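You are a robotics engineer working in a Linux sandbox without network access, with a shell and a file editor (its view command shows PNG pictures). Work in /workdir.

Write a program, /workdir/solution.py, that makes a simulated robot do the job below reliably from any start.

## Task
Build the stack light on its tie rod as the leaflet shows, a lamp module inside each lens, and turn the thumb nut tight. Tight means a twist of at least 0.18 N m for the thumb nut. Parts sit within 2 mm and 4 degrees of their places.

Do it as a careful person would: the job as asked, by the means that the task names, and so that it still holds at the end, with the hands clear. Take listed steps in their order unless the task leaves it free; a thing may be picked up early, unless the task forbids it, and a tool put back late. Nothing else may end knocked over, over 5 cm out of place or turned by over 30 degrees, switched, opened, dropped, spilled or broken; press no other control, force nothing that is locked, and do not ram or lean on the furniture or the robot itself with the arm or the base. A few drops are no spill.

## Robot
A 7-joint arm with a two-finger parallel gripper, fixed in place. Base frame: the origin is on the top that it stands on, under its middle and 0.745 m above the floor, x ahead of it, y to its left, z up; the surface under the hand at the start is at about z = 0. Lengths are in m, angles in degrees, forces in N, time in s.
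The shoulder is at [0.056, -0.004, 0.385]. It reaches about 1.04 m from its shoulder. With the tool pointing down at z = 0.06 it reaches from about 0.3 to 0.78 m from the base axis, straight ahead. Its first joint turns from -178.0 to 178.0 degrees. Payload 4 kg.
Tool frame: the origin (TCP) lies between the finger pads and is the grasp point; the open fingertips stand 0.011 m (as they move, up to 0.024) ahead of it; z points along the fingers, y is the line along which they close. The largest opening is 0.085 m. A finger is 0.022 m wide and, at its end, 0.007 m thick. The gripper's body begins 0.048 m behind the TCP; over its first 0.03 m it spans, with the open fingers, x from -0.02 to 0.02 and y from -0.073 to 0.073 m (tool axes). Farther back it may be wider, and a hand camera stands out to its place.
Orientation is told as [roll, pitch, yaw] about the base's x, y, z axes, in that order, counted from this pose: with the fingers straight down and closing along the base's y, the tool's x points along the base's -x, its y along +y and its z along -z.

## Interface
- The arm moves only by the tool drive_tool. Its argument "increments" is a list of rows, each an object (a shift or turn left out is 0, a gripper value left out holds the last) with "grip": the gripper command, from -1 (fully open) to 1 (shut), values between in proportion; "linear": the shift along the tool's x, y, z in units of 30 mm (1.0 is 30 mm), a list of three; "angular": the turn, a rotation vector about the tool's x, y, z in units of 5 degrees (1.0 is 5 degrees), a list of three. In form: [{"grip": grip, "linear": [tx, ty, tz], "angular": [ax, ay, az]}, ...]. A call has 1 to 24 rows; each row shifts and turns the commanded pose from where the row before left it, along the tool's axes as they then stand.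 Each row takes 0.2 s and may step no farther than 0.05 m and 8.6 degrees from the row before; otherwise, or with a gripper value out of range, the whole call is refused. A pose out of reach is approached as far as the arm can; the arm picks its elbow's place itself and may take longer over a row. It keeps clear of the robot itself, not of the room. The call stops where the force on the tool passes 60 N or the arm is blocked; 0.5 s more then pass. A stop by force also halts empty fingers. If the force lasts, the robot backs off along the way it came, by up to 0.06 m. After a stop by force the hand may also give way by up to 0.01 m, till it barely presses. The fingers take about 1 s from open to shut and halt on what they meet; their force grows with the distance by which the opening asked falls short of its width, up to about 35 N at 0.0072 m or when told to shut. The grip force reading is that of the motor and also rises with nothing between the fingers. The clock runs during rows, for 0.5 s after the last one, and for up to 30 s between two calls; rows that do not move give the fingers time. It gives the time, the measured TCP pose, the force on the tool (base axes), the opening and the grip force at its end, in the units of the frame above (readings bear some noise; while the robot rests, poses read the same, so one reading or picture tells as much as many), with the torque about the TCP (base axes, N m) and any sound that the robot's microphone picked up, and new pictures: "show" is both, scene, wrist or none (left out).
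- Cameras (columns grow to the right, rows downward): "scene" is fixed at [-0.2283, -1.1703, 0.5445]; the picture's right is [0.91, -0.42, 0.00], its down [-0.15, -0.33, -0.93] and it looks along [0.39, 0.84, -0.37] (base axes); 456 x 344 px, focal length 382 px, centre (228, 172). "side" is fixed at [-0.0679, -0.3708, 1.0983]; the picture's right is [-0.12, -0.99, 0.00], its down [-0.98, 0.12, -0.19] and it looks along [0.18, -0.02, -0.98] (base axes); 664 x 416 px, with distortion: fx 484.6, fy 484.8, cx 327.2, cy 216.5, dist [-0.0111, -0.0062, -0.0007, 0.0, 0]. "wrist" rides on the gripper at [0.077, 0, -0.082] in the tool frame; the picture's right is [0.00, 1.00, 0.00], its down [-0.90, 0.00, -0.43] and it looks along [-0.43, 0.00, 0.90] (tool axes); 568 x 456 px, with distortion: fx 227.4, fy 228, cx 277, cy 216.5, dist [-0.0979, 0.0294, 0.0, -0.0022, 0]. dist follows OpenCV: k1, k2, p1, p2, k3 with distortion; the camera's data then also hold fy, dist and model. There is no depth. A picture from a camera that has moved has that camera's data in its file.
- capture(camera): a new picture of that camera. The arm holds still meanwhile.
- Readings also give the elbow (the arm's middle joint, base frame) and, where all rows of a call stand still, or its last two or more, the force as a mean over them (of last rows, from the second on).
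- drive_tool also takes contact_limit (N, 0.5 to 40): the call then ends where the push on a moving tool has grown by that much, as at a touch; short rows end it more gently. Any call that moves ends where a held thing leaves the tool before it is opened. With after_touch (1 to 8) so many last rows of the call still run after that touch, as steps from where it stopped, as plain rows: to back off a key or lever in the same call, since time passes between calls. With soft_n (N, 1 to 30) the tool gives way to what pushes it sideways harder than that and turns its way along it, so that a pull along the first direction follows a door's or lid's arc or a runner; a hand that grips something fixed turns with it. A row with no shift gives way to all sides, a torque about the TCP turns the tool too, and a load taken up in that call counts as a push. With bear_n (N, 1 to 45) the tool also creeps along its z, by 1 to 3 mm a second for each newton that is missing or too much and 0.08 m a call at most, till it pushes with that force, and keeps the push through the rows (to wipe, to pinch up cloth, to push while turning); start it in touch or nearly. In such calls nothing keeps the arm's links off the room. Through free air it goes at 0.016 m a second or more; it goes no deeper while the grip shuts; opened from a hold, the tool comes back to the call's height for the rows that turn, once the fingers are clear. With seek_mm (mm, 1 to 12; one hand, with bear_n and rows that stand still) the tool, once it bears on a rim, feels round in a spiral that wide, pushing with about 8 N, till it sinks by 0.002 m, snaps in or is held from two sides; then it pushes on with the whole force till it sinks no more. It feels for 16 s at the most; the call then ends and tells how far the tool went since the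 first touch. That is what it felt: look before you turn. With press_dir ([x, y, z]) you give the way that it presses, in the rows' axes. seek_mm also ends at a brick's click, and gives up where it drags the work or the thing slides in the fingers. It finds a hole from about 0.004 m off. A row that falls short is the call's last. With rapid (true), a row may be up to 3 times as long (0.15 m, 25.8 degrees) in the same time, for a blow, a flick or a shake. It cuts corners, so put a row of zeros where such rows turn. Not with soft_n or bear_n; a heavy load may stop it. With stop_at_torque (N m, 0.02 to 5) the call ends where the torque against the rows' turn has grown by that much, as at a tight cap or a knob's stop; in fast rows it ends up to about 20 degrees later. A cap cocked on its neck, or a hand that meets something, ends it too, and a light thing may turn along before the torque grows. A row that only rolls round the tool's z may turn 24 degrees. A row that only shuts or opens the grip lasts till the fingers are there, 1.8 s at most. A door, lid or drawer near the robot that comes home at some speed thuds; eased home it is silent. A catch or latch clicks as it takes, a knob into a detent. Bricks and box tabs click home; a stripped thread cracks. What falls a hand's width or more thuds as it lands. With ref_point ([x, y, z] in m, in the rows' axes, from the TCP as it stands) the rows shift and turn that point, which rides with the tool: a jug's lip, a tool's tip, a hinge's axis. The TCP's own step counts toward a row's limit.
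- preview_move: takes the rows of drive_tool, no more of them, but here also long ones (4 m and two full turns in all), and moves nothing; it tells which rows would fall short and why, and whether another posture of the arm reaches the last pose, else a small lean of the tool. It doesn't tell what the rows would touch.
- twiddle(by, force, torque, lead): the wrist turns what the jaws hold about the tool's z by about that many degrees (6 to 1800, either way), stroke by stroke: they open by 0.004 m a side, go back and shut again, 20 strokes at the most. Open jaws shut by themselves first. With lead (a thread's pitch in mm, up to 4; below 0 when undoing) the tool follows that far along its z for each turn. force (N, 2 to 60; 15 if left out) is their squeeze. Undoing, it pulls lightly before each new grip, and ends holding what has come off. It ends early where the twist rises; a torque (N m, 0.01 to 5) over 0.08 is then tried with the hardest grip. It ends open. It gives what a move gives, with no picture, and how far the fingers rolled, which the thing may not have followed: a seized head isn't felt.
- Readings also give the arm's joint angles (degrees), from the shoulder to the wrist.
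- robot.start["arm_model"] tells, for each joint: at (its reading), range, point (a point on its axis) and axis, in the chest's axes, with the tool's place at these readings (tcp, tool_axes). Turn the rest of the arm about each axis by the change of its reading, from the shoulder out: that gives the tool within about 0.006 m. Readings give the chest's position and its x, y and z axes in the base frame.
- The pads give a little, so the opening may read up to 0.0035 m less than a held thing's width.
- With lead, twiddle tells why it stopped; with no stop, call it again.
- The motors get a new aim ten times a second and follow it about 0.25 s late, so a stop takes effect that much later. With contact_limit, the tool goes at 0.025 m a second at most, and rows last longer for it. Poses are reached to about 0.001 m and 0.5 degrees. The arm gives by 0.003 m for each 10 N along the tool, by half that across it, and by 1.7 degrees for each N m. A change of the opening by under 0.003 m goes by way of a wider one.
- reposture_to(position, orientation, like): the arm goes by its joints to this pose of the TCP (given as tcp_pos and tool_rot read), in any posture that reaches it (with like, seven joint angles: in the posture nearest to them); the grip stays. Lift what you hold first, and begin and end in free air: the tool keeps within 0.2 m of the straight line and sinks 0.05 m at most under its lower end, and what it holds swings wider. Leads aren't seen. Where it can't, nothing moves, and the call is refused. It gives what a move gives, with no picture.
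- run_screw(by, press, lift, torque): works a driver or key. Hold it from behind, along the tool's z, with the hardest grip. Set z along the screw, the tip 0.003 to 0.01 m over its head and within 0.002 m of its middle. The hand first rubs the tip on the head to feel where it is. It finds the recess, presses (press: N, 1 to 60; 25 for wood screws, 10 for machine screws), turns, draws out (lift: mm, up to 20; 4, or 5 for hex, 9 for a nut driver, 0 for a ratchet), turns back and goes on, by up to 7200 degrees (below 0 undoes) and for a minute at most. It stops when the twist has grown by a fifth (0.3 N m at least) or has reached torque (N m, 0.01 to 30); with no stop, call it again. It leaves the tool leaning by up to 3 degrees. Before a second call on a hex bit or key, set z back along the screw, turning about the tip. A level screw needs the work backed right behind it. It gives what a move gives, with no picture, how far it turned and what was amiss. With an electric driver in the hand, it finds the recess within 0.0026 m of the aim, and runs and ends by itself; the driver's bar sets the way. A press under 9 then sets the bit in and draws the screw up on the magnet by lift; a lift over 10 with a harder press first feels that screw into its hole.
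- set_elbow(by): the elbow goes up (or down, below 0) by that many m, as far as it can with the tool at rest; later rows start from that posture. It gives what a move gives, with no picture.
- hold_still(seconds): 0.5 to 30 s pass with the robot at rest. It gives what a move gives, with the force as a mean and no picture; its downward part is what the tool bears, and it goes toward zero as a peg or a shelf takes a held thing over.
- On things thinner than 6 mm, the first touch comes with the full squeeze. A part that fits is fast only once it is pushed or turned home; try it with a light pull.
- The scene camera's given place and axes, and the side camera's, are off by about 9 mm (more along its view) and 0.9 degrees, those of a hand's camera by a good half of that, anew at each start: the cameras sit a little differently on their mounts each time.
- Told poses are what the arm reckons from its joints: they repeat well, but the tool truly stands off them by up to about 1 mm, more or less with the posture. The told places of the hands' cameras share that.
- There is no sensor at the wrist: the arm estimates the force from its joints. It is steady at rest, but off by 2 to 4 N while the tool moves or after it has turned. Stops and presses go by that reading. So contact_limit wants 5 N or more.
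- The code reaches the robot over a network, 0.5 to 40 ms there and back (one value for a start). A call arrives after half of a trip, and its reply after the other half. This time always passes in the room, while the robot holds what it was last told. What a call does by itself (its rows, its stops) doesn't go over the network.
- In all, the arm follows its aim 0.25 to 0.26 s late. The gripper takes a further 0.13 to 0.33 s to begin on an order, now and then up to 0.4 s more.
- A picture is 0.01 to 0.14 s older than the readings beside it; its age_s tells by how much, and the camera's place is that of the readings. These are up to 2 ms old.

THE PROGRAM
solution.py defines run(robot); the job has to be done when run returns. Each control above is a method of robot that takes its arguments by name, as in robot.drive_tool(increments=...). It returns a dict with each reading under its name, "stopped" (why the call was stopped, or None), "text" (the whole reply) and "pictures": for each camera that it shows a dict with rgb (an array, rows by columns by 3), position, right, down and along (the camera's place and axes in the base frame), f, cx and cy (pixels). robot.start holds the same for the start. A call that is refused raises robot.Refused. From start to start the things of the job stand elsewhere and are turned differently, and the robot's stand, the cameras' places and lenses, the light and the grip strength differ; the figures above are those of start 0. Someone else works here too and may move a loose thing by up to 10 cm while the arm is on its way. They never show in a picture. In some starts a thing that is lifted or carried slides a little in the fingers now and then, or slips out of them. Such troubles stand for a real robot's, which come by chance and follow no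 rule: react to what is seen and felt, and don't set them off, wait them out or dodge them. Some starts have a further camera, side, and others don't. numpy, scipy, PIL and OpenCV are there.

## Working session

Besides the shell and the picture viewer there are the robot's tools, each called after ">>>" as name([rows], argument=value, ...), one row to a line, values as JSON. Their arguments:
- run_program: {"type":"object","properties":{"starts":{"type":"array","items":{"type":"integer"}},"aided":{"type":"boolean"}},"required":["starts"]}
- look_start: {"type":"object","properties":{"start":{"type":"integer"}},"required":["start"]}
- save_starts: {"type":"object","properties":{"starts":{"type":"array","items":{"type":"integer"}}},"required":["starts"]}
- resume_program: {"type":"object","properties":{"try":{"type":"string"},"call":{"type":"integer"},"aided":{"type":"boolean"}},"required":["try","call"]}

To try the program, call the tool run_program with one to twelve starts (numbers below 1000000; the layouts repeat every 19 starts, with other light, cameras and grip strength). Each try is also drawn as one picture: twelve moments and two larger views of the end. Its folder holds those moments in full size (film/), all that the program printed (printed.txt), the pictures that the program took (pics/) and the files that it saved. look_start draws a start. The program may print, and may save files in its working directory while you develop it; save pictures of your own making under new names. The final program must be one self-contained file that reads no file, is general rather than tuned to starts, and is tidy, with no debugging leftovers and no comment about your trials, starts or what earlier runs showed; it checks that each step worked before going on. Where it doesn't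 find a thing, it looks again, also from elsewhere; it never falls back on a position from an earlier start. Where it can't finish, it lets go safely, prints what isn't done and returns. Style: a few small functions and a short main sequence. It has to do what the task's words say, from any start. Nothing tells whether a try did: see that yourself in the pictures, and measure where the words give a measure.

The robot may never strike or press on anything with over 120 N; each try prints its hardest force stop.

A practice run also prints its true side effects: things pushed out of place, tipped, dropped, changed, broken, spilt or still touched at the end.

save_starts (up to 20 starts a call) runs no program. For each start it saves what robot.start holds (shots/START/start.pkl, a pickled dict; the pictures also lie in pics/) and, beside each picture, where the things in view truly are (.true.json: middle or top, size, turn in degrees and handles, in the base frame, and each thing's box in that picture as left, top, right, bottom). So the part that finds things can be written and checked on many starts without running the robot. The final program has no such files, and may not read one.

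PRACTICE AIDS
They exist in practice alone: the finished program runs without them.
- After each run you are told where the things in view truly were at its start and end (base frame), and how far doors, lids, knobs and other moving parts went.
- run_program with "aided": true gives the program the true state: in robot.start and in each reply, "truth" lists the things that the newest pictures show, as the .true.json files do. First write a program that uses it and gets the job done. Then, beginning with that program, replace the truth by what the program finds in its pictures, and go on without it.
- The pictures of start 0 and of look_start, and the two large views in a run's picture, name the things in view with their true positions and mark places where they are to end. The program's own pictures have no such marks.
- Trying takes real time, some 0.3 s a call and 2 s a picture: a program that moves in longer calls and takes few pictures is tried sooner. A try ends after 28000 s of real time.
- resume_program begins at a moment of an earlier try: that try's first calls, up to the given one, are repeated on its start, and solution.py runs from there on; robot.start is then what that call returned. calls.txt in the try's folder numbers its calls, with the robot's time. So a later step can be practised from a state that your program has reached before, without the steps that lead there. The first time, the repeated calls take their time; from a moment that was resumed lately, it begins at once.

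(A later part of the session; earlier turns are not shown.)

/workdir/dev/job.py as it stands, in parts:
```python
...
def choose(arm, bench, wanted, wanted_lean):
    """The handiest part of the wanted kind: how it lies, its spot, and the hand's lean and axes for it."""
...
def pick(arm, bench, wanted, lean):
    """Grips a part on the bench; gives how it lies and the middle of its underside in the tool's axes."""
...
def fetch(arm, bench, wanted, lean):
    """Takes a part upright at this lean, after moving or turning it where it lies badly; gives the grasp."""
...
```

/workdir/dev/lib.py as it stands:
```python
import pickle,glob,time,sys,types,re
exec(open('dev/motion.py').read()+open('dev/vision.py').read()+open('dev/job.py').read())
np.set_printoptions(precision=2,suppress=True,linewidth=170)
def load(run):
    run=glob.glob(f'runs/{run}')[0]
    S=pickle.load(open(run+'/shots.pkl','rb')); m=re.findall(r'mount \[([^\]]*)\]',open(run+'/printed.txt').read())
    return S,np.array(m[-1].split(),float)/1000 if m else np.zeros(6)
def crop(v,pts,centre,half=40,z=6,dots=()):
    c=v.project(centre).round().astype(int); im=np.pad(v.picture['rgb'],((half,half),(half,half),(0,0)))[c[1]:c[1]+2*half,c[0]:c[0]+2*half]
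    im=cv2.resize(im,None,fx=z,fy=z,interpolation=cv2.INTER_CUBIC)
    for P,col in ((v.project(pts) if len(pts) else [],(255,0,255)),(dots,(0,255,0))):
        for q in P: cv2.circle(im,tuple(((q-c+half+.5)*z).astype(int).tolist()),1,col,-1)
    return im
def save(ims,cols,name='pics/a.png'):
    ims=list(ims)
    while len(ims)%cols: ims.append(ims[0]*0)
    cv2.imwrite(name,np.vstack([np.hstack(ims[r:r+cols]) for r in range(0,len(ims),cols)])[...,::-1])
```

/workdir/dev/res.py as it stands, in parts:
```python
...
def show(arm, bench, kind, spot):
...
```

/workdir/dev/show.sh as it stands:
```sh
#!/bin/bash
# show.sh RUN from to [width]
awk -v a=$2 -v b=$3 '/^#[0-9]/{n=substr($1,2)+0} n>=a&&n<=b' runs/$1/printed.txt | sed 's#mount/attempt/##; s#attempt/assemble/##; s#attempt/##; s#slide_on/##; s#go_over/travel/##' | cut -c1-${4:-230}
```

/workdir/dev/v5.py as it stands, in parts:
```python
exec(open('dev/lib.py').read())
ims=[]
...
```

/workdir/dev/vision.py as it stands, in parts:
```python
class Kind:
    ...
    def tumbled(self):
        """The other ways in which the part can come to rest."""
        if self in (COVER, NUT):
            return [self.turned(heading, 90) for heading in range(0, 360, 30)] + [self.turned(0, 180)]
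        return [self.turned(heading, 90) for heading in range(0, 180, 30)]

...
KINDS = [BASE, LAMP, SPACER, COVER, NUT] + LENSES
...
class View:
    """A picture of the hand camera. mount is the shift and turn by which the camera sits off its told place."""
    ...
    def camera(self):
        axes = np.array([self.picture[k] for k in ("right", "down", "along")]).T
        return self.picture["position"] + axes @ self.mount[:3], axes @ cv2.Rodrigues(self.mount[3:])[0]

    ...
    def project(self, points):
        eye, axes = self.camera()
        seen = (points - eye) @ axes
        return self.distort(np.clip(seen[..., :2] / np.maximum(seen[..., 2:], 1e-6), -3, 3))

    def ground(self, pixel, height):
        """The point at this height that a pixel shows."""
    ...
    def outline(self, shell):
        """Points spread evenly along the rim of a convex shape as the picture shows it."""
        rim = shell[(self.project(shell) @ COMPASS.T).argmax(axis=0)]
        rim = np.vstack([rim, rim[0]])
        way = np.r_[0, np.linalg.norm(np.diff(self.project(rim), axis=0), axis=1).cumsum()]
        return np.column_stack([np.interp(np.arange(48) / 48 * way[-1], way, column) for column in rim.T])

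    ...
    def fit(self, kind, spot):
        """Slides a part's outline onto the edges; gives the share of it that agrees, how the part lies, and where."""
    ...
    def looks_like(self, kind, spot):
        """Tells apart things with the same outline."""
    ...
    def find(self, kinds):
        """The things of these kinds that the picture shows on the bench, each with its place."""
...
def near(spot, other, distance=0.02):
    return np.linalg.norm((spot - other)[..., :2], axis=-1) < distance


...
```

>>> run_program(starts=[18,19,21,23,24,25,27,28,29,30], aided=true)

```text
start 18: the program ran to its end; ended at 498 s after 287 calls; force stops 0; side effects: tower lens white on the floor; picture: runs/035_start18/film.png
truly, at the start (base frame, m): lamp module middle [0.305, -0.199, 0.011], turned -43.0 degrees; white lens middle [0.14, -0.682, 0.016], turned 31.0 degrees; tier spacer middle [0.259, -0.312, 0.009], turned -112.0 degrees; lamp module middle [0.104, -0.286, 0.011], turned 161.0 degrees; green lens middle [0.032, -0.477, 0.016], turned 4.0 degrees; tier spacer middle [0.36, -0.465, 0.009], turned -84.0 degrees; lamp module middle [0.408, -0.37, 0.011], turned -150.0 degrees; yellow lens middle [0.147, -0.361, 0.016], turned 11.0 degrees; tier spacer middle [0.325, -0.581, 0.009], turned 50.0 degrees; lamp module middle [0.065, -0.404, 0.011], turned 0.0 degrees; red lens middle [0.415, -0.592, 0.016], turned -152.0 degrees; top cover middle [0.113, -0.46, 0.009], turned -80.0 degrees; thumb nut middle [0.173, -0.505, 0.007], turned 76.0 degrees
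truly, at the end (base frame, m): lamp module middle [0.305, -0.199, 0.011], turned -43.0 degrees; white lens middle [-1.091, -0.975, -0.722], turned 155.0 degrees; tier spacer middle [0.259, -0.312, 0.009], turned -112.0 degrees; lamp module middle [0.104, -0.286, 0.011], turned 161.0 degrees; green lens middle [0.032, -0.477, 0.016], turned 4.0 degrees; tier spacer middle [0.36, -0.465, 0.009], turned -84.0 degrees; lamp module middle [0.246, -0.435, 0.076], turned 170.0 degrees; yellow lens middle [0.147, -0.361, 0.016], turned 11.0 degrees; tier spacer middle [0.334, -0.581, 0.009], turned 56.0 degrees; lamp module middle [0.065, -0.404, 0.011], turned 0.0 degrees; red lens middle [0.415, -0.592, 0.016], turned -152.0 degrees; top cover middle [0.113, -0.46, 0.009], turned -80.0 degrees; thumb nut middle [0.173, -0.505, 0.007], turned 76.0 degrees; stack light leaflet middle [0.573, -0.421, 0.133], turned -92.0 degrees

start 19: the program ran to its end; ended at 2024 s after 1195 calls; force stops 0; side effects: none; picture: runs/035_start19/film.png
truly, at the start (base frame, m): lamp module middle [0.245, -0.262, 0.011], turned 162.0 degrees; white lens middle [0.049, -0.464, 0.016], turned -137.0 degrees; tier spacer middle [0.338, -0.235, 0.009], turned -89.0 degrees; lamp module middle [0.076, -0.341, 0.011], turned -153.0 degrees; green lens middle [0.339, -0.611, 0.016], turned -151.0 degrees; tier spacer middle [0.134, -0.196, 0.009], turned -140.0 degrees; lamp module middle [0.077, -0.264, 0.011], turned -140.0 degrees; yellow lens middle [0.165, -0.685, 0.016], turned 16.0 degrees; tier spacer middle [0.277, -0.449, 0.009], turned 136.0 degrees; lamp module middle [0.284, -0.329, 0.011], turned -23.0 degrees; red lens middle [0.135, -0.501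, 0.016], turned 39.0 degrees; top cover middle [0.226, -0.585, 0.009], turned -79.0 degrees; thumb nut middle [0.148, -0.444, 0.007], turned 84.0 degrees; stack light leaflet middle [0.515, -0.385, 0.133], turned -90.0 degrees
truly, at the end (base frame, m): lamp module middle [0.196, -0.385, 0.195], turned 5.0 degrees; white lens middle [0.196, -0.385, 0.076], turned -98.0 degrees; tier spacer middle [0.196, -0.385, 0.136], turned 77.0 degrees; lamp module middle [0.196, -0.385, 0.155], turned -8.0 degrees; green lens middle [0.196, -0.386, 0.116], turned 125.0 degrees; tier spacer middle [0.196, -0.386, 0.096], turned -95.0 degrees; lamp module middle [0.197, -0.385, 0.116], turned -97.0 degrees; yellow lens middle [0.196, -0.385, 0.155], turned -71.0 degrees; tier spacer middle [0.196, -0.385, 0.175], turned -169.0 degrees; lamp module middle [0.196, -0.385, 0.076], turned -38.0 degrees; red lens middle [0.196, -0.385, 0.195], turned 113.0 degrees; top cover middle [0.196, -0.386, 0.215], turned -91.0 degrees; thumb nut middle [0.196, -0.385, 0.23], turned -9.0 degrees; stack light leaflet middle [0.515, -0.385, 0.133], turned -90.0 degrees

start 21: the program ran to its end; ended at 2101 s after 1167 calls; force stops 0; side effects: none; picture: runs/035_start21/film.png
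truly, at the start (base frame, m): lamp module middle [0.13, -0.597, 0.011], turned -32.0 degrees; white lens middle [0.188, -0.823, 0.016], turned 70.0 degrees; tier spacer middle [0.424, -0.379, 0.009], turned -111.0 degrees; lamp module middle [0.284, -0.654, 0.011], turned -34.0 degrees; green lens middle [0.271, -0.553, 0.016], turned -141.0 degrees; tier spacer middle [0.352, -0.611, 0.009], turned 87.0 degrees; lamp module middle [0.218, -0.336, 0.011], turned -170.0 degrees; yellow lens middle [0.097, -0.496, 0.016], turned -153.0 degrees; tier spacer middle [0.194, -0.636, 0.009], turned 98.0 degrees; lamp module middle [0.265, -0.362, 0.011], turned 9.0 degrees; red lens middle [0.372, -0.46, 0.016], turned 45.0 degrees; top cover middle [0.12, -0.394, 0.009], turned -100.0 degrees; thumb nut middle [0.355, -0.378, 0.007], turned 135.0 degrees
truly, at the end (base frame, m): lamp module middle [0.2, -0.752, 0.014], turned 171.0 degrees; white lens middle [0.246, -0.485, 0.076], turned 13.0 degrees; tier spacer middle [0.246, -0.486, 0.136], turned 61.0 degrees; lamp module middle [0.246, -0.485, 0.155], turned -103.0 degrees; green lens middle [0.246, -0.485, 0.116], turned 135.0 degrees; tier spacer middle [0.246, -0.485, 0.176], turned -180.0 degrees; lamp module middle [0.246, -0.485, 0.116], turned -150.0 degrees; yellow lens middle [0.246, -0.486, 0.156], turned 157.0 degrees; tier spacer middle [0.246, -0.485, 0.096], turned 56.0 degrees; lamp module middle [0.247, -0.485, 0.076], turned 28.0 degrees; red lens middle [0.387, -0.455, 0.016], turned 54.0 degrees; top cover middle [0.12, -0.394, 0.009], turned -100.0 degrees; thumb nut middle [0.355, -0.378, 0.007], turned 135.0 degrees; stack light leaflet middle [0.578, -0.481, 0.133], turned -89.0 degrees

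start 23: the program ran to its end; ended at 1350 s after 869 calls; force stops 0; side effects: none; picture: runs/035_start23/film.png
truly, at the start (base frame, m): lamp module middle [0.311, 0.608, 0.011], turned -104.0 degrees; white lens middle [0.283, 0.213, 0.016], turned 19.0 degrees; tier spacer middle [0.268, 0.508, 0.009], turned -125.0 degrees; lamp module middle [0.326, 0.352, 0.011], turned -75.0 degrees; green lens middle [0.357, 0.032, 0.016], turned -84.0 degrees; tier spacer middle [0.177, 0.106, 0.009], turned 117.0 degrees; lamp module middle [0.33, 0.677, 0.011], turned 12.0 degrees; yellow lens middle [0.079, 0.518, 0.016], turned -159.0 degrees; tier spacer middle [0.36, 0.269, 0.009], turned 93.0 degrees; lamp module middle [0.395, 0.501, 0.011], turned 149.0 degrees; red lens middle [0.172, 0.452, 0.016], turned 175.0 degrees; top cover middle [0.195, 0.263, 0.009], turned 24.0 degrees; thumb nut middle [0.379, 0.394, 0.007], turned 143.0 degrees
truly, at the end (base frame, m): lamp module middle [0.246, 0.366, 0.116], turned -94.0 degrees; white lens middle [0.246, 0.365, 0.076], turned 20.0 degrees; tier spacer middle [0.246, 0.365, 0.096], turned -110.0 degrees; lamp module middle [0.246, 0.365, 0.156], turned 175.0 degrees; green lens middle [0.247, 0.366, 0.116], turned 99.0 degrees; tier spacer middle [0.135, 0.055, 0.009], turned 110.0 degrees; lamp module middle [0.542, 0.114, 0.014], turned -157.0 degrees; yellow lens middle [0.246, 0.366, 0.156], turned 91.0 degrees; tier spacer middle [0.246, 0.365, 0.136], turned 170.0 degrees; lamp module middle [0.247, 0.365, 0.076], turned -169.0 degrees; red lens middle [0.172, 0.452, 0.016], turned 175.0 degrees; top cover middle [0.195, 0.263, 0.009], turned 24.0 degrees; thumb nut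 middle [0.379, 0.394, 0.007], turned 143.0 degrees; stack light leaflet middle [0.576, 0.369, 0.133], turned -90.0 degrees

start 24: the program ran to its end; ended at 2137 s after 1370 calls; force stops 0; side effects: none; picture: runs/035_start24/film.png
truly, at the start (base frame, m): lamp module middle [0.349, -0.553, 0.011], turned -102.0 degrees; white lens middle [0.195, -0.596, 0.016], turned 49.0 degrees; tier spacer middle [0.39, -0.397, 0.009], turned -69.0 degrees; lamp module middle [0.279, -0.561, 0.011], turned -74.0 degrees; green lens middle [0.408, -0.62, 0.016], turned -95.0 degrees; tier spacer middle [0.183, -0.424, 0.009], turned 95.0 degrees; lamp module middle [0.206, -0.241, 0.011], turned -126.0 degrees; yellow lens middle [0.08, -0.644, 0.016], turned 134.0 degrees; tier spacer middle [0.293, -0.653, 0.009], turned -179.0 degrees; lamp module middle [0.221, -0.346, 0.011], turned 154.0 degrees; red lens middle [0.199, -0.807, 0.016], turned 7.0 degrees; top cover middle [0.31, -0.369, 0.009], turned -117.0 degrees; thumb nut middle [0.064, -0.448, 0.007], turned 174.0 degrees
truly, at the end (base frame, m): lamp module middle [0.416, -0.578, 0.014], turned 50.0 degrees; white lens middle [0.267, -0.644, 0.025], turned -6.0 degrees; tier spacer middle [0.39, -0.397, 0.009], turned -69.0 degrees; lamp module middle [0.28, -0.561, 0.011], turned -74.0 degrees; green lens middle [0.408, -0.622, 0.016], turned -95.0 degrees; tier spacer middle [0.183, -0.424, 0.009], turned 95.0 degrees; lamp module middle [0.206, -0.241, 0.011], turned -126.0 degrees; yellow lens middle [0.08, -0.644, 0.016], turned 134.0 degrees; tier spacer middle [0.293, -0.654, 0.009], turned -180.0 degrees; lamp module middle [0.246, -0.485, 0.076], turned 159.0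 degrees; red lens middle [0.199, -0.807, 0.016], turned 7.0 degrees; top cover middle [0.31, -0.369, 0.009], turned -117.0 degrees; thumb nut middle [0.064, -0.448, 0.007], turned 174.0 degrees; stack light leaflet middle [0.577, -0.547, 0.133], turned -92.0 degrees

start 25: the program ran to its end; ended at 1515 s after 843 calls; force stops 0; side effects: none; picture: runs/035_start25/film.png
truly, at the start (base frame, m): lamp module middle [0.398, -0.112, 0.011], turned 149.0 degrees; white lens middle [0.327, -0.281, 0.016], turned -108.0 degrees; tier spacer middle [0.391, 0.116, 0.009], turned 170.0 degrees; lamp module middle [0.408, -0.019, 0.011], turned -130.0 degrees; green lens middle [0.779, -0.271, 0.016], turned 96.0 degrees; tier spacer middle [0.361, -0.2, 0.009], turned -52.0 degrees; lamp module middle [0.336, -0.028, 0.011], turned -124.0 degrees; yellow lens middle [0.568, -0.337, 0.016], turned 85.0 degrees; tier spacer middle [0.63, -0.259, 0.009], turned -37.0 degrees; lamp module middle [0.558, 0.061, 0.011], turned -117.0 degrees; red lens middle [0.601, -0.025, 0.016], turned -147.0 degrees; top cover middle [0.305, -0.118, 0.009], turned -129.0 degrees; thumb nut middle [0.479, -0.264, 0.007], turned 119.0 degrees
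truly, at the end (base frame, m): lamp module middle [0.481, -0.134, 0.076], turned 164.0 degrees; white lens middle [0.481, -0.134, 0.076], turned 108.0 degrees; tier spacer middle [0.482, -0.134, 0.136], turned 172.0 degrees; lamp module middle [0.481, -0.134, 0.116], turned -158.0 degrees; green lens middle [0.481, -0.134, 0.116], turned 26.0 degrees; tier spacer middle [0.482, -0.134, 0.096], turned -27.0 degrees; lamp module middle [0.482, -0.134, 0.155], turned -109.0 degrees; yellow lens middle [0.482, -0.134, 0.155], turned 40.0 degrees; tier spacer middle [0.482, -0.134, 0.175], turned 159.0 degrees; lamp module middle [0.481, -0.134, 0.195], turned 151.0 degrees; red lens middle [0.482, -0.135, 0.195], turned 166.0 degrees; top cover middle [0.482, -0.134, 0.215], turned -165.0 degrees; thumb nut middle [0.482, -0.134, 0.23], turned 20.0 degrees; stack light leaflet middle [0.713, 0.092, 0.133], turned -45.0 degrees

start 27: the program ran to its end; ended at 1923 s after 1235 calls; force stops 0; side effects: none; picture: runs/035_start27/film.png
truly, at the start (base frame, m): lamp module middle [0.418, 0.262, 0.011], turned 42.0 degrees; white lens middle [0.459, -0.043, 0.016], turned 109.0 degrees; tier spacer middle [0.454, 0.145, 0.009], turned -5.0 degrees; lamp module middle [0.044, 0.381, 0.011], turned -82.0 degrees; green lens middle [0.633, 0.295, 0.016], turned 89.0 degrees; tier spacer middle [0.641, 0.192, 0.009], turned 9.0 degrees; lamp module middle [0.331, 0.386, 0.011], turned -85.0 degrees; yellow lens middle [0.304, 0.059, 0.016], turned 139.0 degrees; tier spacer middle [0.553, 0.264, 0.009], turned -72.0 degrees; lamp module middle [0.154, 0.242, 0.011], turned -147.0 degrees; red lens middle [0.52, 0.352, 0.016], turned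 35.0 degrees; top cover middle [0.142, 0.347, 0.009], turned -148.0 degrees; thumb nut middle [0.336, 0.3, 0.007], turned -173.0 degrees
truly, at the end (base frame, m): lamp module middle [0.501, 0.413, 0.011], turned -107.0 degrees; white lens middle [0.335, 0.196, 0.076], turned 171.0 degrees; tier spacer middle [0.334, 0.196, 0.176], turned -90.0 degrees; lamp module middle [0.335, 0.197, 0.155], turned -57.0 degrees; green lens middle [0.335, 0.196, 0.116], turned 5.0 degrees; tier spacer middle [0.335, 0.196, 0.096], turned -35.0 degrees; lamp module middle [0.335, 0.196, 0.076], turned 124.0 degrees; yellow lens middle [0.334, 0.196, 0.156], turned 17.0 degrees; tier spacer middle [0.335, 0.196, 0.136], turned 55.0 degrees; lamp module middle [0.335, 0.196, 0.116], turned -102.0 degrees; red lens middle [0.52, 0.352, 0.016], turned 35.0 degrees; top cover middle [0.142, 0.347, 0.009], turned -148.0 degrees; thumb nut middle [0.336, 0.3, 0.007], turned -173.0 degrees; stack light leaflet middle [0.353, 0.526, 0.133], turned -1.0 degrees

start 28: the program ran to its end; ended at 1751 s after 984 calls; force stops 0; side effects: none; picture: runs/035_start28/film.png
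truly, at the start (base frame, m): lamp module middle [0.694, -0.224, 0.011], turned -161.0 degrees; white lens middle [0.339, -0.274, 0.016], turned 147.0 degrees; tier spacer middle [0.711, -0.288, 0.009], turned -70.0 degrees; lamp module middle [0.501, -0.076, 0.011], turned -118.0 degrees; green lens middle [0.505, -0.349, 0.016], turned 84.0 degrees; tier spacer middle [0.448, -0.142, 0.009], turned -88.0 degrees; lamp module middle [0.569, -0.141, 0.011], turned -96.0 degrees; yellow lens middle [0.604, -0.372, 0.016], turned 131.0 degrees; tier spacer middle [0.447, -0.007, 0.009], turned 158.0 degrees; lamp module middle [0.426, -0.292, 0.011], turned -155.0 degrees; red lens middle [0.434, -0.225, 0.016], turned -33.0 degrees; top cover middle [0.465, -0.418, 0.009], turned 94.0 degrees; thumb nut middle [0.323, -0.359, 0.007], turned 11.0 degrees
truly, at the end (base frame, m): lamp module middle [0.565, -0.246, 0.076], turned -180.0 degrees; white lens middle [0.565, -0.246, 0.076], turned 98.0 degrees; tier spacer middle [0.565, -0.246, 0.096], turned -65.0 degrees; lamp module middle [0.565, -0.246, 0.195], turned 91.0 degrees; green lens middle [0.565, -0.246, 0.116], turned 27.0 degrees; tier spacer middle [0.566, -0.246, 0.175], turned -59.0 degrees; lamp module middle [0.565, -0.246, 0.116], turned -147.0 degrees; yellow lens middle [0.565, -0.246, 0.155], turned 153.0 degrees; tier spacer middle [0.565, -0.246, 0.136], turned 35.0 degrees; lamp module middle [0.565, -0.246, 0.155], turned 109.0 degrees; red lens middle [0.566, -0.246, 0.195], turned -102.0 degrees; top cover middle [0.566, -0.246, 0.215], turned 104.0 degrees; thumb nut middle [0.565, -0.246, 0.23], turned -118.0 degrees; stack light leaflet middle [0.595, -0.568, 0.133], turned 179.0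 degrees

start 29: the program ran to its end; ended at 1580 s after 1002 calls; force stops 0; side effects: none; picture: runs/035_start29/film.png
truly, at the start (base frame, m): lamp module middle [0.341, 0.133, 0.011], turned 17.0 degrees; white lens middle [0.546, 0.072, 0.016], turned 52.0 degrees; tier spacer middle [0.619, 0.212, 0.009], turned -140.0 degrees; lamp module middle [0.714, 0.281, 0.011], turned -70.0 degrees; green lens middle [0.61, 0.113, 0.016], turned -156.0 degrees; tier spacer middle [0.497, -0.149, 0.009], turned -42.0 degrees; lamp module middle [0.728, 0.175, 0.011], turned -76.0 degrees; yellow lens middle [0.532, 0.259, 0.016], turned 54.0 degrees; tier spacer middle [0.494, -0.011, 0.009], turned 32.0 degrees; lamp module middle [0.759, 0.383, 0.011], turned 34.0 degrees; red lens middle [0.402, 0.078, 0.016], turned 81.0 degrees; top cover middle [0.411, 0.247, 0.009], turned 86.0 degrees; thumb nut middle [0.644, 0.285, 0.007], turned 52.0 degrees
truly, at the end (base frame, m): lamp module middle [0.466, 0.203, 0.011], turned -101.0 degrees; white lens middle [0.503, 0.155, 0.076], turned 26.0 degrees; tier spacer middle [0.504, 0.155, 0.096], turned -100.0 degrees; lamp module middle [0.503, 0.155, 0.116], turned -4.0 degrees; green lens middle [0.504, 0.155, 0.116], turned -70.0 degrees; tier spacer middle [0.503, 0.155, 0.136], turned -76.0 degrees; lamp module middle [0.503, 0.154, 0.076], turned -62.0 degrees; yellow lens middle [0.503, 0.155, 0.156], turned 34.0 degrees; tier spacer middle [0.502, 0.155, 0.176], turned -1.0 degrees; lamp module middle [0.503, 0.155, 0.155], turned 44.0 degrees; red lens middle [0.402, 0.078, 0.016], turned 81.0 degrees; top cover middle [0.411, 0.247, 0.009], turned 86.0 degrees; thumb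 nut middle [0.644, 0.285, 0.007], turned 52.0 degrees; stack light leaflet middle [0.739, -0.019, 0.133], turned -135.0 degrees

start 30: the program ran to its end; ended at 1460 s after 788 calls; force stops 0; side effects: none; picture: runs/035_start30/film.png
truly, at the start (base frame, m): lamp module middle [0.293, -0.271, 0.011], turned 175.0 degrees; white lens middle [0.125, -0.324, 0.016], turned -31.0 degrees; tier spacer middle [0.358, -0.201, 0.009], turned 108.0 degrees; lamp module middle [0.209, -0.294, 0.011], turned -94.0 degrees; green lens middle [0.078, -0.488, 0.016], turned 163.0 degrees; tier spacer middle [0.162, -0.533, 0.009], turned -136.0 degrees; lamp module middle [0.295, -0.364, 0.011], turned 116.0 degrees; yellow lens middle [0.331, -0.453, 0.016], turned 164.0 degrees; tier spacer middle [0.3, -0.705, 0.009], turned 38.0 degrees; lamp module middle [0.381, -0.571, 0.011], turned -19.0 degrees; red lens middle [0.316, -0.562, 0.016], turned 161.0 degrees; top cover middle [0.365, -0.357, 0.009], turned 174.0 degrees; thumb nut middle [-0.009, -0.537, 0.007], turned -141.0 degrees
truly, at the end (base frame, m): lamp module middle [0.196, -0.434, 0.076], turned 174.0 degrees; white lens middle [0.196, -0.435, 0.076], turned -6.0 degrees; tier spacer middle [0.196, -0.435, 0.096], turned 86.0 degrees; lamp module middle [0.196, -0.435, 0.116], turned -160.0 degrees; green lens middle [0.196, -0.435, 0.116], turned 111.0 degrees; tier spacer middle [0.196, -0.435, 0.175], turned 63.0 degrees; lamp module middle [0.196, -0.435, 0.155], turned 107.0 degrees; yellow lens middle [0.196, -0.435, 0.155], turned 142.0 degrees; tier spacer middle [0.196, -0.435, 0.136], turned 167.0 degrees; lamp module middle [0.196, -0.435, 0.195],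 turned -127.0 degrees; red lens middle [0.196, -0.435, 0.195], turned 141.0 degrees; top cover middle [0.195, -0.434, 0.214], turned -159.0 degrees; thumb nut middle [0.196, -0.435, 0.23], turned 22.0 degrees; stack light leaflet middle [0.516, -0.463, 0.133], turned -90.0 degrees
```

```bash
cd /workdir; cat > dev/drops.py <<'E'
import sys,glob,re,itertools
for run in sorted(glob.glob(f'runs/{sys.argv[1]}*'),key=lambda r:int(r.split('start')[1])):
    print('==',run); n=''; ev=[]
    for l in open(run+'/printed.txt'):
        if m:=re.match(r'#(\d+)',l): n=m.group(1)
        if l.startswith('DROP'): ev.append(f'\n  {n} DROP {l.split()[1]} z{float(l.split()[-1][:-1])*100:.0f}')
        elif l.startswith('set down'): ev.append('down'+l.split()[-2])
        elif l.startswith('Setback') and 'not in its place' not in l and not ('held up' in l and ev and 'DROP' in ev[-1]): ev.append(re.sub(r'Setback: |the |lamp module|tier spacer|\w+ lens|top cover|thumb nut|\n','',l).strip().replace('  ',' ')[:40]+'@'+n)
        elif l.startswith('PRESS') and float(l.split()[-1])>-8.5: ev.append('OK' if abs(float(l.split()[-1]))<2 else 'PRESS'+l.split()[-1]+'@'+n)
        elif re.match('twiddle|Not done|CRASH',l): ev.append(l.strip()[:70])
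    print(' | '.join(ev))
E
python3 dev/drops.py 035
```

```text
== runs/035_start18
OK | 
  78 DROP white z30 | is out of reach@110 | is out of reach@128 | is out of reach@162 | is out of reach@180 | is out of reach@214 | is out of reach@232 | is out of reach@266 | Not done: still to be fitted are white lens, tier spacer, lamp module,
== runs/035_start19
OK | 
  92 DROP white z30 | down0.0 | OK | OK | 
  201 DROP lamp z26 | OK | 
  249 DROP green z23 | OK | OK | 
  370 DROP lamp z30 | OK | 
  428 DROP yellow z30 | down0.8726646259971648 | is not where it was@476 | OK | 
  554 DROP tier z30 | OK | OK | 
  675 DROP red z20 | OK | 
  734 DROP top z30 | down-0.6981317007977318 | does not stay in one place@820 | down0.8726646259971648 | OK | 
  925 DROP thumb z30 | down0.9 | no is to be seen@997 | down-0.6981317007977318 | down0.8726646259971648 | OK | twiddle 11 the twist at the wrist rose to the torque asked for 0.2492 | OK
== runs/035_start21
OK | OK | 
  130 DROP tier z30 | OK | 
  191 DROP lamp z28 | slipped out of fingers@194 | OK | 
  235 DROP green z30 | OK | 
  303 DROP tier z28 | slipped out of fingers@307 | PRESS-8.1@315 | hand met something beside@328 | down-0.6981317007977318 | arm was held up on its way@360 | PRESS9.3@436 | PRESS12.4@496 | down0.9 | does not go down to its seat@535 | down0.9 | OK | 
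  569 DROP lamp z30 | is out of reach@605 | is out of reach@637 | is out of reach@683 | is out of reach@729 | does not stay in one place@780 | OK | OK | 
  895 DROP tier z28 | slipped out of fingers@899 | does not go down to its seat@971 | down0.9 | OK | 
  1025 DROP lamp z30 | is out of reach@1042 | is out of reach@1058 | is out of reach@1074 | is out of reach@1092 | is out of reach@1108 | is out of reach@1124 | is out of reach@1140 | Not done: still to be fitted are lamp module, red lens, top cover, thu
== runs/035_start23

  59 DROP lamp z30 | OK | 
  102 DROP white z27 | OK | OK | 
  172 DROP lamp z30 | PRESS12.2@180 | OK | 
  224 DROP green z30 | OK | OK | 
  290 DROP lamp z30 | OK | OK | 
  398 DROP tier z30 | no is to be seen@472 | no is to be seen@533 | no is to be seen@594 | no is to be seen@655 | no is to be seen@716 | no is to be seen@777 | no is to be seen@838 | Not done: still to be fitted are tier spacer, lamp module, red lens, t
== runs/035_start24

  53 DROP lamp z23 | OK | 
  106 DROP white z30 | no is to be seen@382 | does not stay in one place@661 | does not stay in one place@936 | does not stay in one place@1209 | is out of reach@1320 | is out of reach@1336 | is out of reach@1353 | Not done: still to be fitted are white lens, tier spacer, lamp module,
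== runs/035_start25
OK | 
  79 DROP white z27 | down-0.6981317007977318 | OK | OK | 
  183 DROP lamp z30 | OK | 
  232 DROP green z30 | OK | 
  292 DROP tier z30 | OK | OK | OK | 
  398 DROP tier z30 | OK | OK | OK | 
  530 DROP top z30 | down-0.6981317007977318 | does not stay in one place@608 | down0.8726646259971648 | OK | 
  704 DROP thumb z27 | down0.9 | OK | twiddle 11 the twist at the wrist rose to the torque asked for 0.2491 | OK
== runs/035_start27
OK | 
  107 DROP white z27 | OK | OK | 
  200 DROP lamp z30 | OK | 
  266 DROP green z20 | OK | 
  339 DROP tier z30 | OK | 
  432 DROP lamp z30 | OK | 
  523 DROP yellow z30 | OK | 
  605 DROP tier z30 | OK | no is to be seen@733 | no is to be seen@801 | no is to be seen@869 | no is to be seen@937 | no is to be seen@1005 | no is to be seen@1073 | no is to be seen@1141 | no is to be seen@1209 | Not done: still to be fitted are lamp module, red lens, top cover, thu
== runs/035_start28

  56 DROP lamp z28 | slipped out of fingers@59 | OK | 
  78 DROP white z30 | down0.8726646259971648 | OK | OK | 
  169 DROP lamp z26 | OK | 
  223 DROP green z30 | hand met something beside@251 | hand met something beside@291 | OK | 
  363 DROP tier z30 | OK | 
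  438 DROP lamp z30 | OK | 
  504 DROP yellow z30 | down-0.6981317007977318 | OK | 
  625 DROP tier z27 | OK | 
  695 DROP lamp z20 | OK | 
  755 DROP red z30 | OK | OK | 
  831 DROP thumb z30 | down0.8726646259971648 | OK | twiddle 11 the twist at the wrist rose to the torque asked for 0.2489 | OK
== runs/035_start29
OK | 
  87 DROP white z30 | does not stay in one place@163 | does not stay in one place@230 | down0.0 | OK | OK | 
  337 DROP lamp z30 | OK | 
  380 DROP green z30 | OK | OK | OK | OK | 
  514 DROP tier z30 | OK | 
  590 DROP lamp z30 | no is to be seen@645 | no is to be seen@701 | no is to be seen@757 | no is to be seen@813 | no is to be seen@869 | no is to be seen@925 | no is to be seen@981 | Not done: still to be fitted are lamp module, red lens, top cover, thu
== runs/035_start30
OK | OK | OK | 
  127 DROP lamp z30 | OK | OK | 
  204 DROP tier z23 | OK | OK | OK | 
  307 DROP tier z30 | OK | OK | 
  416 DROP red z28 | slipped out of fingers@419 | OK | arm was held up on its way@445 | down-0.6981317007977318 | 
  472 DROP top z30 | down-0.6981317007977318 | down0.8726646259971648 | OK | 
  604 DROP thumb z20 | down-0.6981317007977318 | down0.8726646259971648 | OK | twiddle 12 the twist at the wrist rose to the torque asked for 0.2493 | OK
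```

```bash
cd /workdir && f() { dev/show.sh $1 $2 $3 200 | grep -v 'sweep\|/grip\|rise\|PIC [0-9]* $\|press_home' | sed 's/fetch.//; s/ q\[.*\] / /'; }; f 035_start21 315 372; echo ...; f 035_start21 420 445; echo ...;  f 035_start21 940 972
```

```text
PRESS tier spacer -8.1
Setback: the tier spacer is not in its place
plan tier spacer [ 435.  -497.9    0. ] [0. 1. 0.] 0.9 -0.3944694649142844
#320 pick/view PIC 44 [('tier spacer', [0.435, -0.5, 0.024], 90), ('green lens', [0.247, -0.484, 0.116], 179), ('tier spacer', [0.255, -0.477, 0.149], 90)]
plan tier spacer [ 435.6 -499.7    0. ] [0.1 1.  0. ] 0.9 -0.41108282402090474
#323 pick/view PIC 45 [('tier spacer', [0.435, -0.5, 0.024], 90), ('green lens', [0.247, -0.484, 0.116], 179), ('tier spacer', [0.255, -0.477, 0.149], 90)]
plan tier spacer [ 435.6 -499.7    0. ] [0.1 1.  0. ] 0.9 -0.3970169907307524
#325 pick/line t598.3 p[436.5 -489.9 79.4] F[0.6 -0.5 -0.6] o61.1 g0   
#326 pick/view PIC 46 [('tier spacer', [0.435, -0.5, 0.024], 90), ('green lens', [0.247, -0.484, 0.116], 179), ('tier spacer', [0.255, -0.477, 0.149], 90)]
close tier spacer [ 435.4 -499.9    0. ] 0.77 -0.99
#327 pick/line t599.2 p[436.0 -491.1 73.2] F[2.4 0.7 -1.3] o61.1 g0   
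#328 pick/feel/line t601.9 p[436.2 -491.8 31.6] F[-2.5 -0.3 0.1] o61.1 g0 STOP  
Setback: the hand met something beside the tier spacer
#332 empty_hand/view PIC 47 [('tier spacer', [0.435, -0.5, 0.024], 90), ('green lens', [0.247, -0.484, 0.116], 179), ('tier spacer', [0.255, -0.477, 0.149], 90)]
PRESS tier spacer -9.6
Setback: the tier spacer is not in its place
plan tier spacer [ 434.2 -499.3    0. ] [0.1 1.  0. ] 0.9 -0.4223303381946875
#343 pick/view PIC 48 [('tier spacer', [0.435, -0.5, 0.024], 90), ('green lens', [0.244, -0.479, 0.118], 169)]
plan tier spacer [ 436.  -499.7    0. ] [0.1 1.  0. ] 0.9 -0.40905266678592667
#346 pick/view PIC 49 [('tier spacer', [0.435, -0.5, 0.024], 90), ('green lens', [0.244, -0.479, 0.118], 169)]
plan tier spacer [ 435.1 -499.3    0. ] [0.1 1.  0. ] 0.9 -0.39101118578216437
#348 pick/line t636.4 p[436.2 -489.4 78.8] F[-0.5 1.0 0.4] o61.1 g0   
#349 pick/view PIC 50 [('tier spacer', [0.435, -0.5, 0.024], 90), ('green lens', [0.244, -0.479, 0.118], 169)]
close tier spacer [ 435.1 -500.     0. ] 0.77 -1.12
#350 pick/line t637.2 p[435.5 -491.0 72.3] F[-0.3 0.3 -1.7] o61.1 g0   
#351 pick/feel/line t640.2 p[436.5 -491.0 28.8] F[-0.2 1.4 2.4] o61.1 g0 STOP  
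set down tier spacer [ 0.268 -0.284  0.   ] -0.6981317007977318 0.011795187033050483
Setback: the arm was held up on its way
#363 empty_hand/view PIC 51 [('tier spacer', [0.234, -0.315, 0.015], 23), ('green lens', [0.244, -0.479, 0.118], 169)]
...
#420 line t755.4 p[249.2 -475.7 278.4] F[2.6 1.2 -0.2] o45.5 g18   
#421 check_held/view PIC 58 [('tier spacer', [0.247, -0.483, 0.268], 22), ('green lens', [0.244, -0.479, 0.118], 169)]
held tier spacer [-0.9  0.2  0. ] 0.38 -0.09 TRUE [([-2.0, 0.0, 5.0], 22)]
#422 feel/line t758.1 p[249.7 -476.3 242.8] F[-0.5 -1.8 -1.3] o45.2 g18 STOP  
SEAT tier spacer 91.3 0.0452
#423 check_held/view PIC 59 [('tier spacer', [0.247, -0.483, 0.234], 14), ('green lens', [0.244, -0.479, 0.118], 169)]
held tier spacer [-1.6  0.2  0. ] 0.0 1.51 TRUE [([-2.0, -0.0, 7.0], 14)]
#424 seek t766.4 p[248.8 -477.7 233.9] F[0.8 -1.7 1.3] o45.2 g18 STOP {'the tool went since the first touch': '[-0.0004, -0.0008, -0.0051]', 'stopped in row 2': 'it sank and
#425 seek t767.1 p[248.8 -477.6 234.0] F[0.7 -1.7 -0.8] o45.2 g18   
#426 feel/line t770.5 p[248.9 -477.8 162.0] F[-2.3 2.2 -0.2] o45.2 g18   
#427 feel/line t772.8 p[248.8 -477.8 155.0] F[-0.1 -2.0 3.2] o45.2 g18 STOP  
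SEAT tier spacer 3.5 0.0452
#428 check_held/view PIC 60 [('tier spacer', [0.246, -0.485, 0.147], 7), ('green lens', [0.244, -0.479, 0.118], 168)]
held tier spacer [-1.4  0.6  0. ] 0.0 1.72 TRUE [([-2.0, -0.0, 7.0], 7)]
#429 seek t790.0 p[248.7 -477.3 153.9] F[3.7 -18.3 7.4] o45.2 g18  {'the tool went since the first touch': '[-0.0001, 0.0004, -0.0011]'} 
#430 seek t790.8 p[248.6 -477.1 154.2] F[2.6 -18.6 5.0] o45.2 g18   
#431 feel/line t792.2 p[248.7 -477.1 154.1] F[-0.4 -0.9 1.0] o45.2 g18 STOP  
SEAT tier spacer 2.6 0.0452
#432 check_held/view PIC 61 [('tier spacer', [0.246, -0.484, 0.147], 3), ('green lens', [0.244, -0.479, 0.118], 168)]
held tier spacer [-1.3  0.3  0. ] 0.0 1.8 TRUE [([-2.0, -0.0, 8.0], 3)]
PRESS tier spacer 9.3
#439 take_off/feel/line t803.7 p[249.4 -474.7 190.7] F[0.5 0.4 0.9] o85.1 g0   
#440 take_off/feel/line t805.6 p[249.8 -474.6 160.8] F[0.3 -2.2 0.2] o85.1 g0   
#445 take_off/empty_hand/view PIC 62 [('green lens', [0.246, -0.485, 0.116], 180)]
Setback: the tier spacer is not in its place
...
#943 pick/choose/look_around/view PIC 130 [('green lens', [0.246, -0.485, 0.116], 180), ('tier spacer', [0.129, -0.587, 0.019], 41)]
plan tier spacer [ 130.4 -590.1    0. ] [0. 0. 1.] 0.9 -0.0028672563176999973
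#948 pick/view PIC 131 [('green lens', [0.246, -0.485, 0.116], 180), ('tier spacer', [0.129, -0.587, 0.019], 41)]
plan tier spacer [ 130.4 -590.1    0. ] [0. 0. 1.] 0.9 -0.002
#950 pick/line t1762.8 p[130.7 -580.7 79.9] F[0.5 0.3 -2.4] o61.1 g0   
#951 pick/view PIC 132 [('green lens', [0.246, -0.485, 0.116], 180), ('tier spacer', [0.129, -0.587, 0.019], 41)]
close tier spacer [ 129.5 -588.4    0. ] 0.38 -1.1
#952 pick/line t1763.6 p[128.9 -579.4 73.1] F[1.1 -0.3 -2.8] o61.1 g0   
#953 pick/feel/line t1766.1 p[130.2 -579.2 24.6] F[-0.5 0.1 -0.1] o61.1 g0   
#960 line t1777.5 p[249.9 -475.1 278.4] F[-1.1 0.9 1.1] o46.5 g24   
#961 check_held/view PIC 133 [('green lens', [0.246, -0.485, 0.116], 180), ('tier spacer', [0.247, -0.482, 0.273], 41)]
held tier spacer [-0.7  0.5  0. ] 0.0 1.25 TRUE [([-2.0, -0.0, 10.0], 41)]
#962 feel/line t1780.4 p[249.4 -476.0 238.0] F[-1.8 -0.9 -0.8] o45.2 g17 STOP  
SEAT tier spacer 46.7 0.0452
#963 check_held/view PIC 134 [('green lens', [0.246, -0.485, 0.116], 180), ('tier spacer', [0.247, -0.482, 0.235], 29)]
held tier spacer [-2.2  0.9  0. ] 0.0 1.51 TRUE [([-3.0, -0.0, 12.0], 29)]
#964 seek t1786.6 p[248.9 -476.7 236.5] F[-3.1 -3.3 0.8] o45.2 g17 STOP {'the tool went since the first touch': '[-0.0003, -0.0005, -0.0002]', 'stopped in row 2': 'it sank a
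#965 seek t1787.3 p[249.4 -477.1 237.1] F[-1.4 -3.0 0.1] o45.2 g17   
#966 feel/line t1788.5 p[249.2 -477.4 235.4] F[-0.9 -0.3 -1.4] o45.2 g17 STOP  
SEAT tier spacer 44.1 0.0452
#967 check_held/view PIC 135 [('green lens', [0.246, -0.485, 0.116], 180), ('tier spacer', [0.247, -0.483, 0.233], 25)]
held tier spacer [-2.   1.4  0. ] 0.0 1.48 TRUE [([-3.0, -0.0, 13.0], 25)]
#968 seek t1794.7 p[248.9 -477.9 234.9] F[1.3 1.2 -0.6] o45.2 g16 STOP {'the tool went since the first touch': '[-0.0003, -0.0006, -0.0004]', 'stopped in row 2': 'it sank an
#969 seek t1795.4 p[249.0 -477.8 235.7] F[1.4 0.9 -1.2] o45.2 g16   
#970 feel/line t1796.6 p[248.7 -478.1 233.9] F[0.9 -2.1 -2.4] o45.2 g16 STOP  
SEAT tier spacer 42.6 0.0452
#971 check_held/view PIC 136 [('green lens', [0.246, -0.485, 0.116], 180), ('tier spacer', [0.247, -0.483, 0.232], 20)]
held tier spacer [-1.7  1.4  0. ] 0.0 1.63 TRUE [([-4.0, 0.0, 13.0], 20)]
Setback: the tier spacer does not go down to its seat
#972 empty_hand/feel/line t1799.9 p[249.0 -477.3 300.3] F[-2.0 2.0 0.0] o45.2 g17   
set down tier spacer [ 0.076 -0.476  0.   ] 0.9 0.011971867945447795
```

```bash
cd /workdir && cat > dev/f.sh <<'E'
#!/bin/bash
dev/show.sh $1 $2 $3 400 | grep -v 'sweep\|/grip\|rise\|press_home' | sed 's/fetch.//; s/ q\[[^]]*\] / /; s/tier //g; s/ module//g; s/pick.choose.//' | tr -d "'," | tr -s ' ' | cut -c1-${4:-150}
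E
chmod +x dev/f.sh; dev/f.sh 035_start29 87 163 | head -24; echo; dev/f.sh 035_start28 228 251; echo;  dev/f.sh 035_start18 80 128; echo; dev/f.sh 035_start24 106 200 | head -24; echo; dev/f.sh 035_start19 935 997 | head -20
```

```text
DROP white lens 2 [0.5645 0.1081 0.2998]
Setback: the arm was held up on its way
#91 empty_hand/view PIC 16 
PRESS white lens -9.9
Setback: the white lens is not in its place
#113 look_around/view PIC 17 
#117 look_around/view PIC 18 
plan white lens [584.7 115.5 0. ] [0. 0. 1.] 0 0.0030364369977681997
#126 pick/view PIC 19 
plan white lens [578.4 117.4 0. ] [0. 0. 1.] 0 0.004171389066292456
#129 pick/view PIC 20 
plan white lens [418.3 241.5 0. ] [-0.6 0.8 0. ] 0 0.006757735874180272
#138 pick/view PIC 21 
plan white lens [578.4 117.4 0. ] [0. 0. 1.] 0 0.004869520767090187
#145 pick/view PIC 22 
plan white lens [418.9 242.4 0. ] [-0.8 0.6 0. ] 0 0.006082867828881154
#154 pick/view PIC 23 
plan white lens [578.2 117.5 0. ] [0. 0. 1.] 0 0.004864994052464337
#163 pick/view PIC 24 
Setback: the white lens does not stay in one place

PRESS green lens -10.7
Setback: the green lens is not in its place
plan green lens [ 583. -315. 0.] [0. 0. 1.] 0.9 -0.019898706919500804
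#246 pick/view PIC 33 
plan green lens [ 583. -315. 0.] [0. 0. 1.] 0.9 -0.015
#248 pick/line t469.6 p[573.6 -317.9 80.1] F[-0.9 -0.8 1.8] o60.5 g0 
#249 pick/view PIC 34 
close green lens [ 583.1 -314.3 0. ] 0.77 -0.15
#250 pick/line t470.4 p[573.5 -316.6 73.1] F[-0.3 -2.0 1.6] o60.5 g0 
#251 pick/feel/line t472.6 p[574.8 -317.4 45.1] F[0.1 0.5 0.6] o60.5 g0 STOP 
Setback: the hand met something beside the green lens

#82 empty_hand/view PIC 15 [(white lens [-1.091 -0.975 -0.722] 90)]
PRESS white lens -10.0
Setback: the white lens is not in its place
#98 look_around/view PIC 16 [(white lens [-1.091 -0.975 -0.722] 90)]
#102 look_around/view PIC 17 [(white lens [-1.091 -0.975 -0.722] 90)]
#106 look_around/view PIC 18 [(white lens [-1.091 -0.975 -0.722] 90)]
#110 look_around/view PIC 19 [(white lens [-1.091 -0.975 -0.722] 90)]
plan white lens [ 409.2 -588.7 0. ] [-0.6 0.8 0. ] 0.9 -inf
Setback: the white lens is out of reach
#113 empty_hand/view PIC 20 [(white lens [-1.091 -0.975 -0.722] 90)]
PRESS white lens -9.6
Setback: the white lens is not in its place
plan white lens [ 409.2 -588.7 0. ] [-0.6 0.8 0. ] 0.9 -inf
Setback: the white lens is out of reach

DROP white lens 4 [0.2555 -0.5002 0.3005]
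Setback: the arm was held up on its way
#110 empty_hand/view PIC 18 [(lamp [0.416 -0.578 0.014] 90) (white lens [0.267 -0.644 0.025] 30)]
PRESS white lens -9.5
Setback: the white lens is not in its place
#130 look_around/view PIC 19 [(lamp [0.416 -0.578 0.014] 90) (white lens [0.267 -0.644 0.025] 30)]
#134 look_around/view PIC 20 [(lamp [0.416 -0.578 0.014] 90) (white lens [0.267 -0.644 0.025] 30)]
#138 look_around/view PIC 21 [(lamp [0.416 -0.578 0.014] 90) (white lens [0.267 -0.644 0.025] 30)]
#142 look_around/view PIC 22 [(lamp [0.416 -0.578 0.014] 90) (white lens [0.267 -0.644 0.025] 30)]
#154 look_around/view PIC 23 [(lamp [0.416 -0.578 0.014] 90) (white lens [0.267 -0.644 0.025] 30)]
#158 look_around/view PIC 24 [(lamp [0.416 -0.578 0.014] 90) (white lens [0.267 -0.644 0.025] 30)]
#162 look_around/view PIC 25 [(lamp [0.416 -0.578 0.014] 90) (white lens [0.267 -0.644 0.025] 30)]
plan white lens [ 196.9 -800.4 -0. ] [0.2 1. 0. ] 0.9 -0.07763727539386467
#165 pick/view PIC 26 [(lamp [0.416 -0.578 0.014] 90) (white lens [0.267 -0.644 0.025] 30)]
#173 look_around/view PIC 27 [(lamp [0.416 -0.578 0.014] 90) (white lens [0.267 -0.644 0.025] 30)]
#177 look_around/view PIC 28 [(lamp [0.416 -0.578 0.014] 90) (white lens [0.267 -0.644 0.025] 30)]
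#181 look_around/view PIC 29 [(lamp [0.416 -0.578 0.014] 90) (white lens [0.267 -0.644 0.025] 30)]
#185 look_around/view PIC 30 [(lamp [0.416 -0.578 0.014] 90) (white lens [0.267 -0.644 0.025] 30)]
#197 look_around/view PIC 31 [(lamp [0.416 -0.578 0.014] 90) (white lens [0.267 -0.644 0.025] 30)]

#945 pick/view PIC 92 [(white lens [0.196 -0.385 0.076] 180) (spacer [0.196 -0.385 0.175] 180) (thumb nut [0.059 -0.438 0.007] 180)]
plan thumb nut [ 61.9 -439.6 0. ] [0. 0. 1.] 0 0.010114077321079024
#948 pick/view PIC 93 [(white lens [0.196 -0.385 0.076] 180) (spacer [0.196 -0.385 0.175] 180) (thumb nut [0.059 -0.438 0.007] 180)]
#958 look_around/view PIC 94 [(white lens [0.196 -0.385 0.076] 180) (spacer [0.196 -0.385 0.175] 180) (thumb nut [0.059 -0.438 0.007] 180)]
#962 look_around/view PIC 95 [(white lens [0.196 -0.385 0.076] 180) (spacer [0.196 -0.385 0.175] 180) (thumb nut [0.059 -0.438 0.007] 180)]
#966 look_around/view PIC 96 [(white lens [0.196 -0.385 0.076] 180) (spacer [0.196 -0.385 0.175] 180) (thumb nut [0.059 -0.438 0.007] 180)]
#970 look_around/view PIC 97 [(white lens [0.196 -0.385 0.076] 180) (spacer [0.196 -0.385 0.175] 180) (thumb nut [0.059 -0.438 0.007] 180)]
#986 look_around/view PIC 98 [(white lens [0.196 -0.385 0.076] 180) (spacer [0.196 -0.385 0.175] 180) (thumb nut [0.059 -0.438 0.007] 180)]
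#992 look_around/view PIC 99 [(white lens [0.196 -0.385 0.076] 180) (spacer [0.196 -0.385 0.175] 180) (thumb nut [0.059 -0.438 0.007] 180)]
#996 look_around/view PIC 100 [(white lens [0.196 -0.385 0.076] 180) (spacer [0.196 -0.385 0.175] 180) (thumb nut [0.059 -0.438 0.007] 180)]
Setback: no thumb nut is to be seen
```

```bash
cd /workdir
cat > dev/v11.py <<'E'
# v11.py RUN name from to : why is a part not found
exec(open('dev/lib.py').read())
ims=[]
for arg in sys.argv[1:]:
  run,name,a,b=arg.split(','); S,m=load(run); k=[k for k in KINDS if name in k.name][0]
  for i in range(int(a),int(b)):
    p=S[i]; v=View(p,m); eye=v.camera()[0]
    for t in p['truth']:
        c=np.array(t['centre'])
        if t['name']!=k.name or c[2]>.05: continue
        F=[v.fit(q,v.ground(v.project(c),q.middle[2])-q.middle) for q in [k]+k.tumbled()]; a_,q,s=max(F,key=lambda f:f[0])
        got=[g.up.round(1) for g,s_ in v.find([k]+k.tumbled()) if near(s_,c)]
        print(run,i,t['tilt'],'range %.2f'%(np.linalg.norm(eye-c)/eye[2]),'up %.2f'%F[0][0],v.looks_like(*F[0][1:]),'best %.2f'%a_,q.up.round(1),v.looks_like(q,s),'got',got)
        try: ims.append(crop(v,v.outline(q.shell+s),c,35,3))
        except Exception: pass
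save([i for i in ims if i.shape==ims[0].shape],7)
E
python3 dev/v11.py 035_start19,nut,92,99; grep -m1 -A8 '^#59[0-9].*PIC' runs/035_start29/printed.txt | grep -o 'PIC [0-9]*' ; grep '^#\(6[7-9][0-9]\|7[0-3][0-9]\).*PIC' runs/035_start27/printed.txt | grep -o 'PIC [0-9]*' | xargs
```

```text
035_start19 92 180 range 1.22 up 0.84 True best 0.84 [ 0.  0. -1.] False got [array([0., 0., 1.])]
035_start19 93 180 range 1.00 up 0.93 False best 0.93 [ 0.  0. -1.] True got [array([ 0.,  0., -1.])]
035_start19 94 180 range 1.18 up 0.00 False best 0.00 [0. 0. 1.] False got []
035_start19 95 180 range 1.04 up 0.65 False best 0.66 [ 0.  0. -1.] True got [array([ 0.,  0., -1.])]
035_start19 96 180 range 1.20 up 0.00 False best 0.00 [0. 0. 1.] False got []
035_start19 97 180 range 1.12 up 0.00 False best 0.00 [0. 0. 1.] False got []
035_start19 98 180 range 1.04 up 0.89 False best 0.89 [0. 0. 1.] False got [array([ 0.,  0., -1.])]
PIC 71
PIC 66 PIC 67 PIC 68 PIC 69 PIC 70 PIC 71 PIC 72 PIC 73 PIC 74
```

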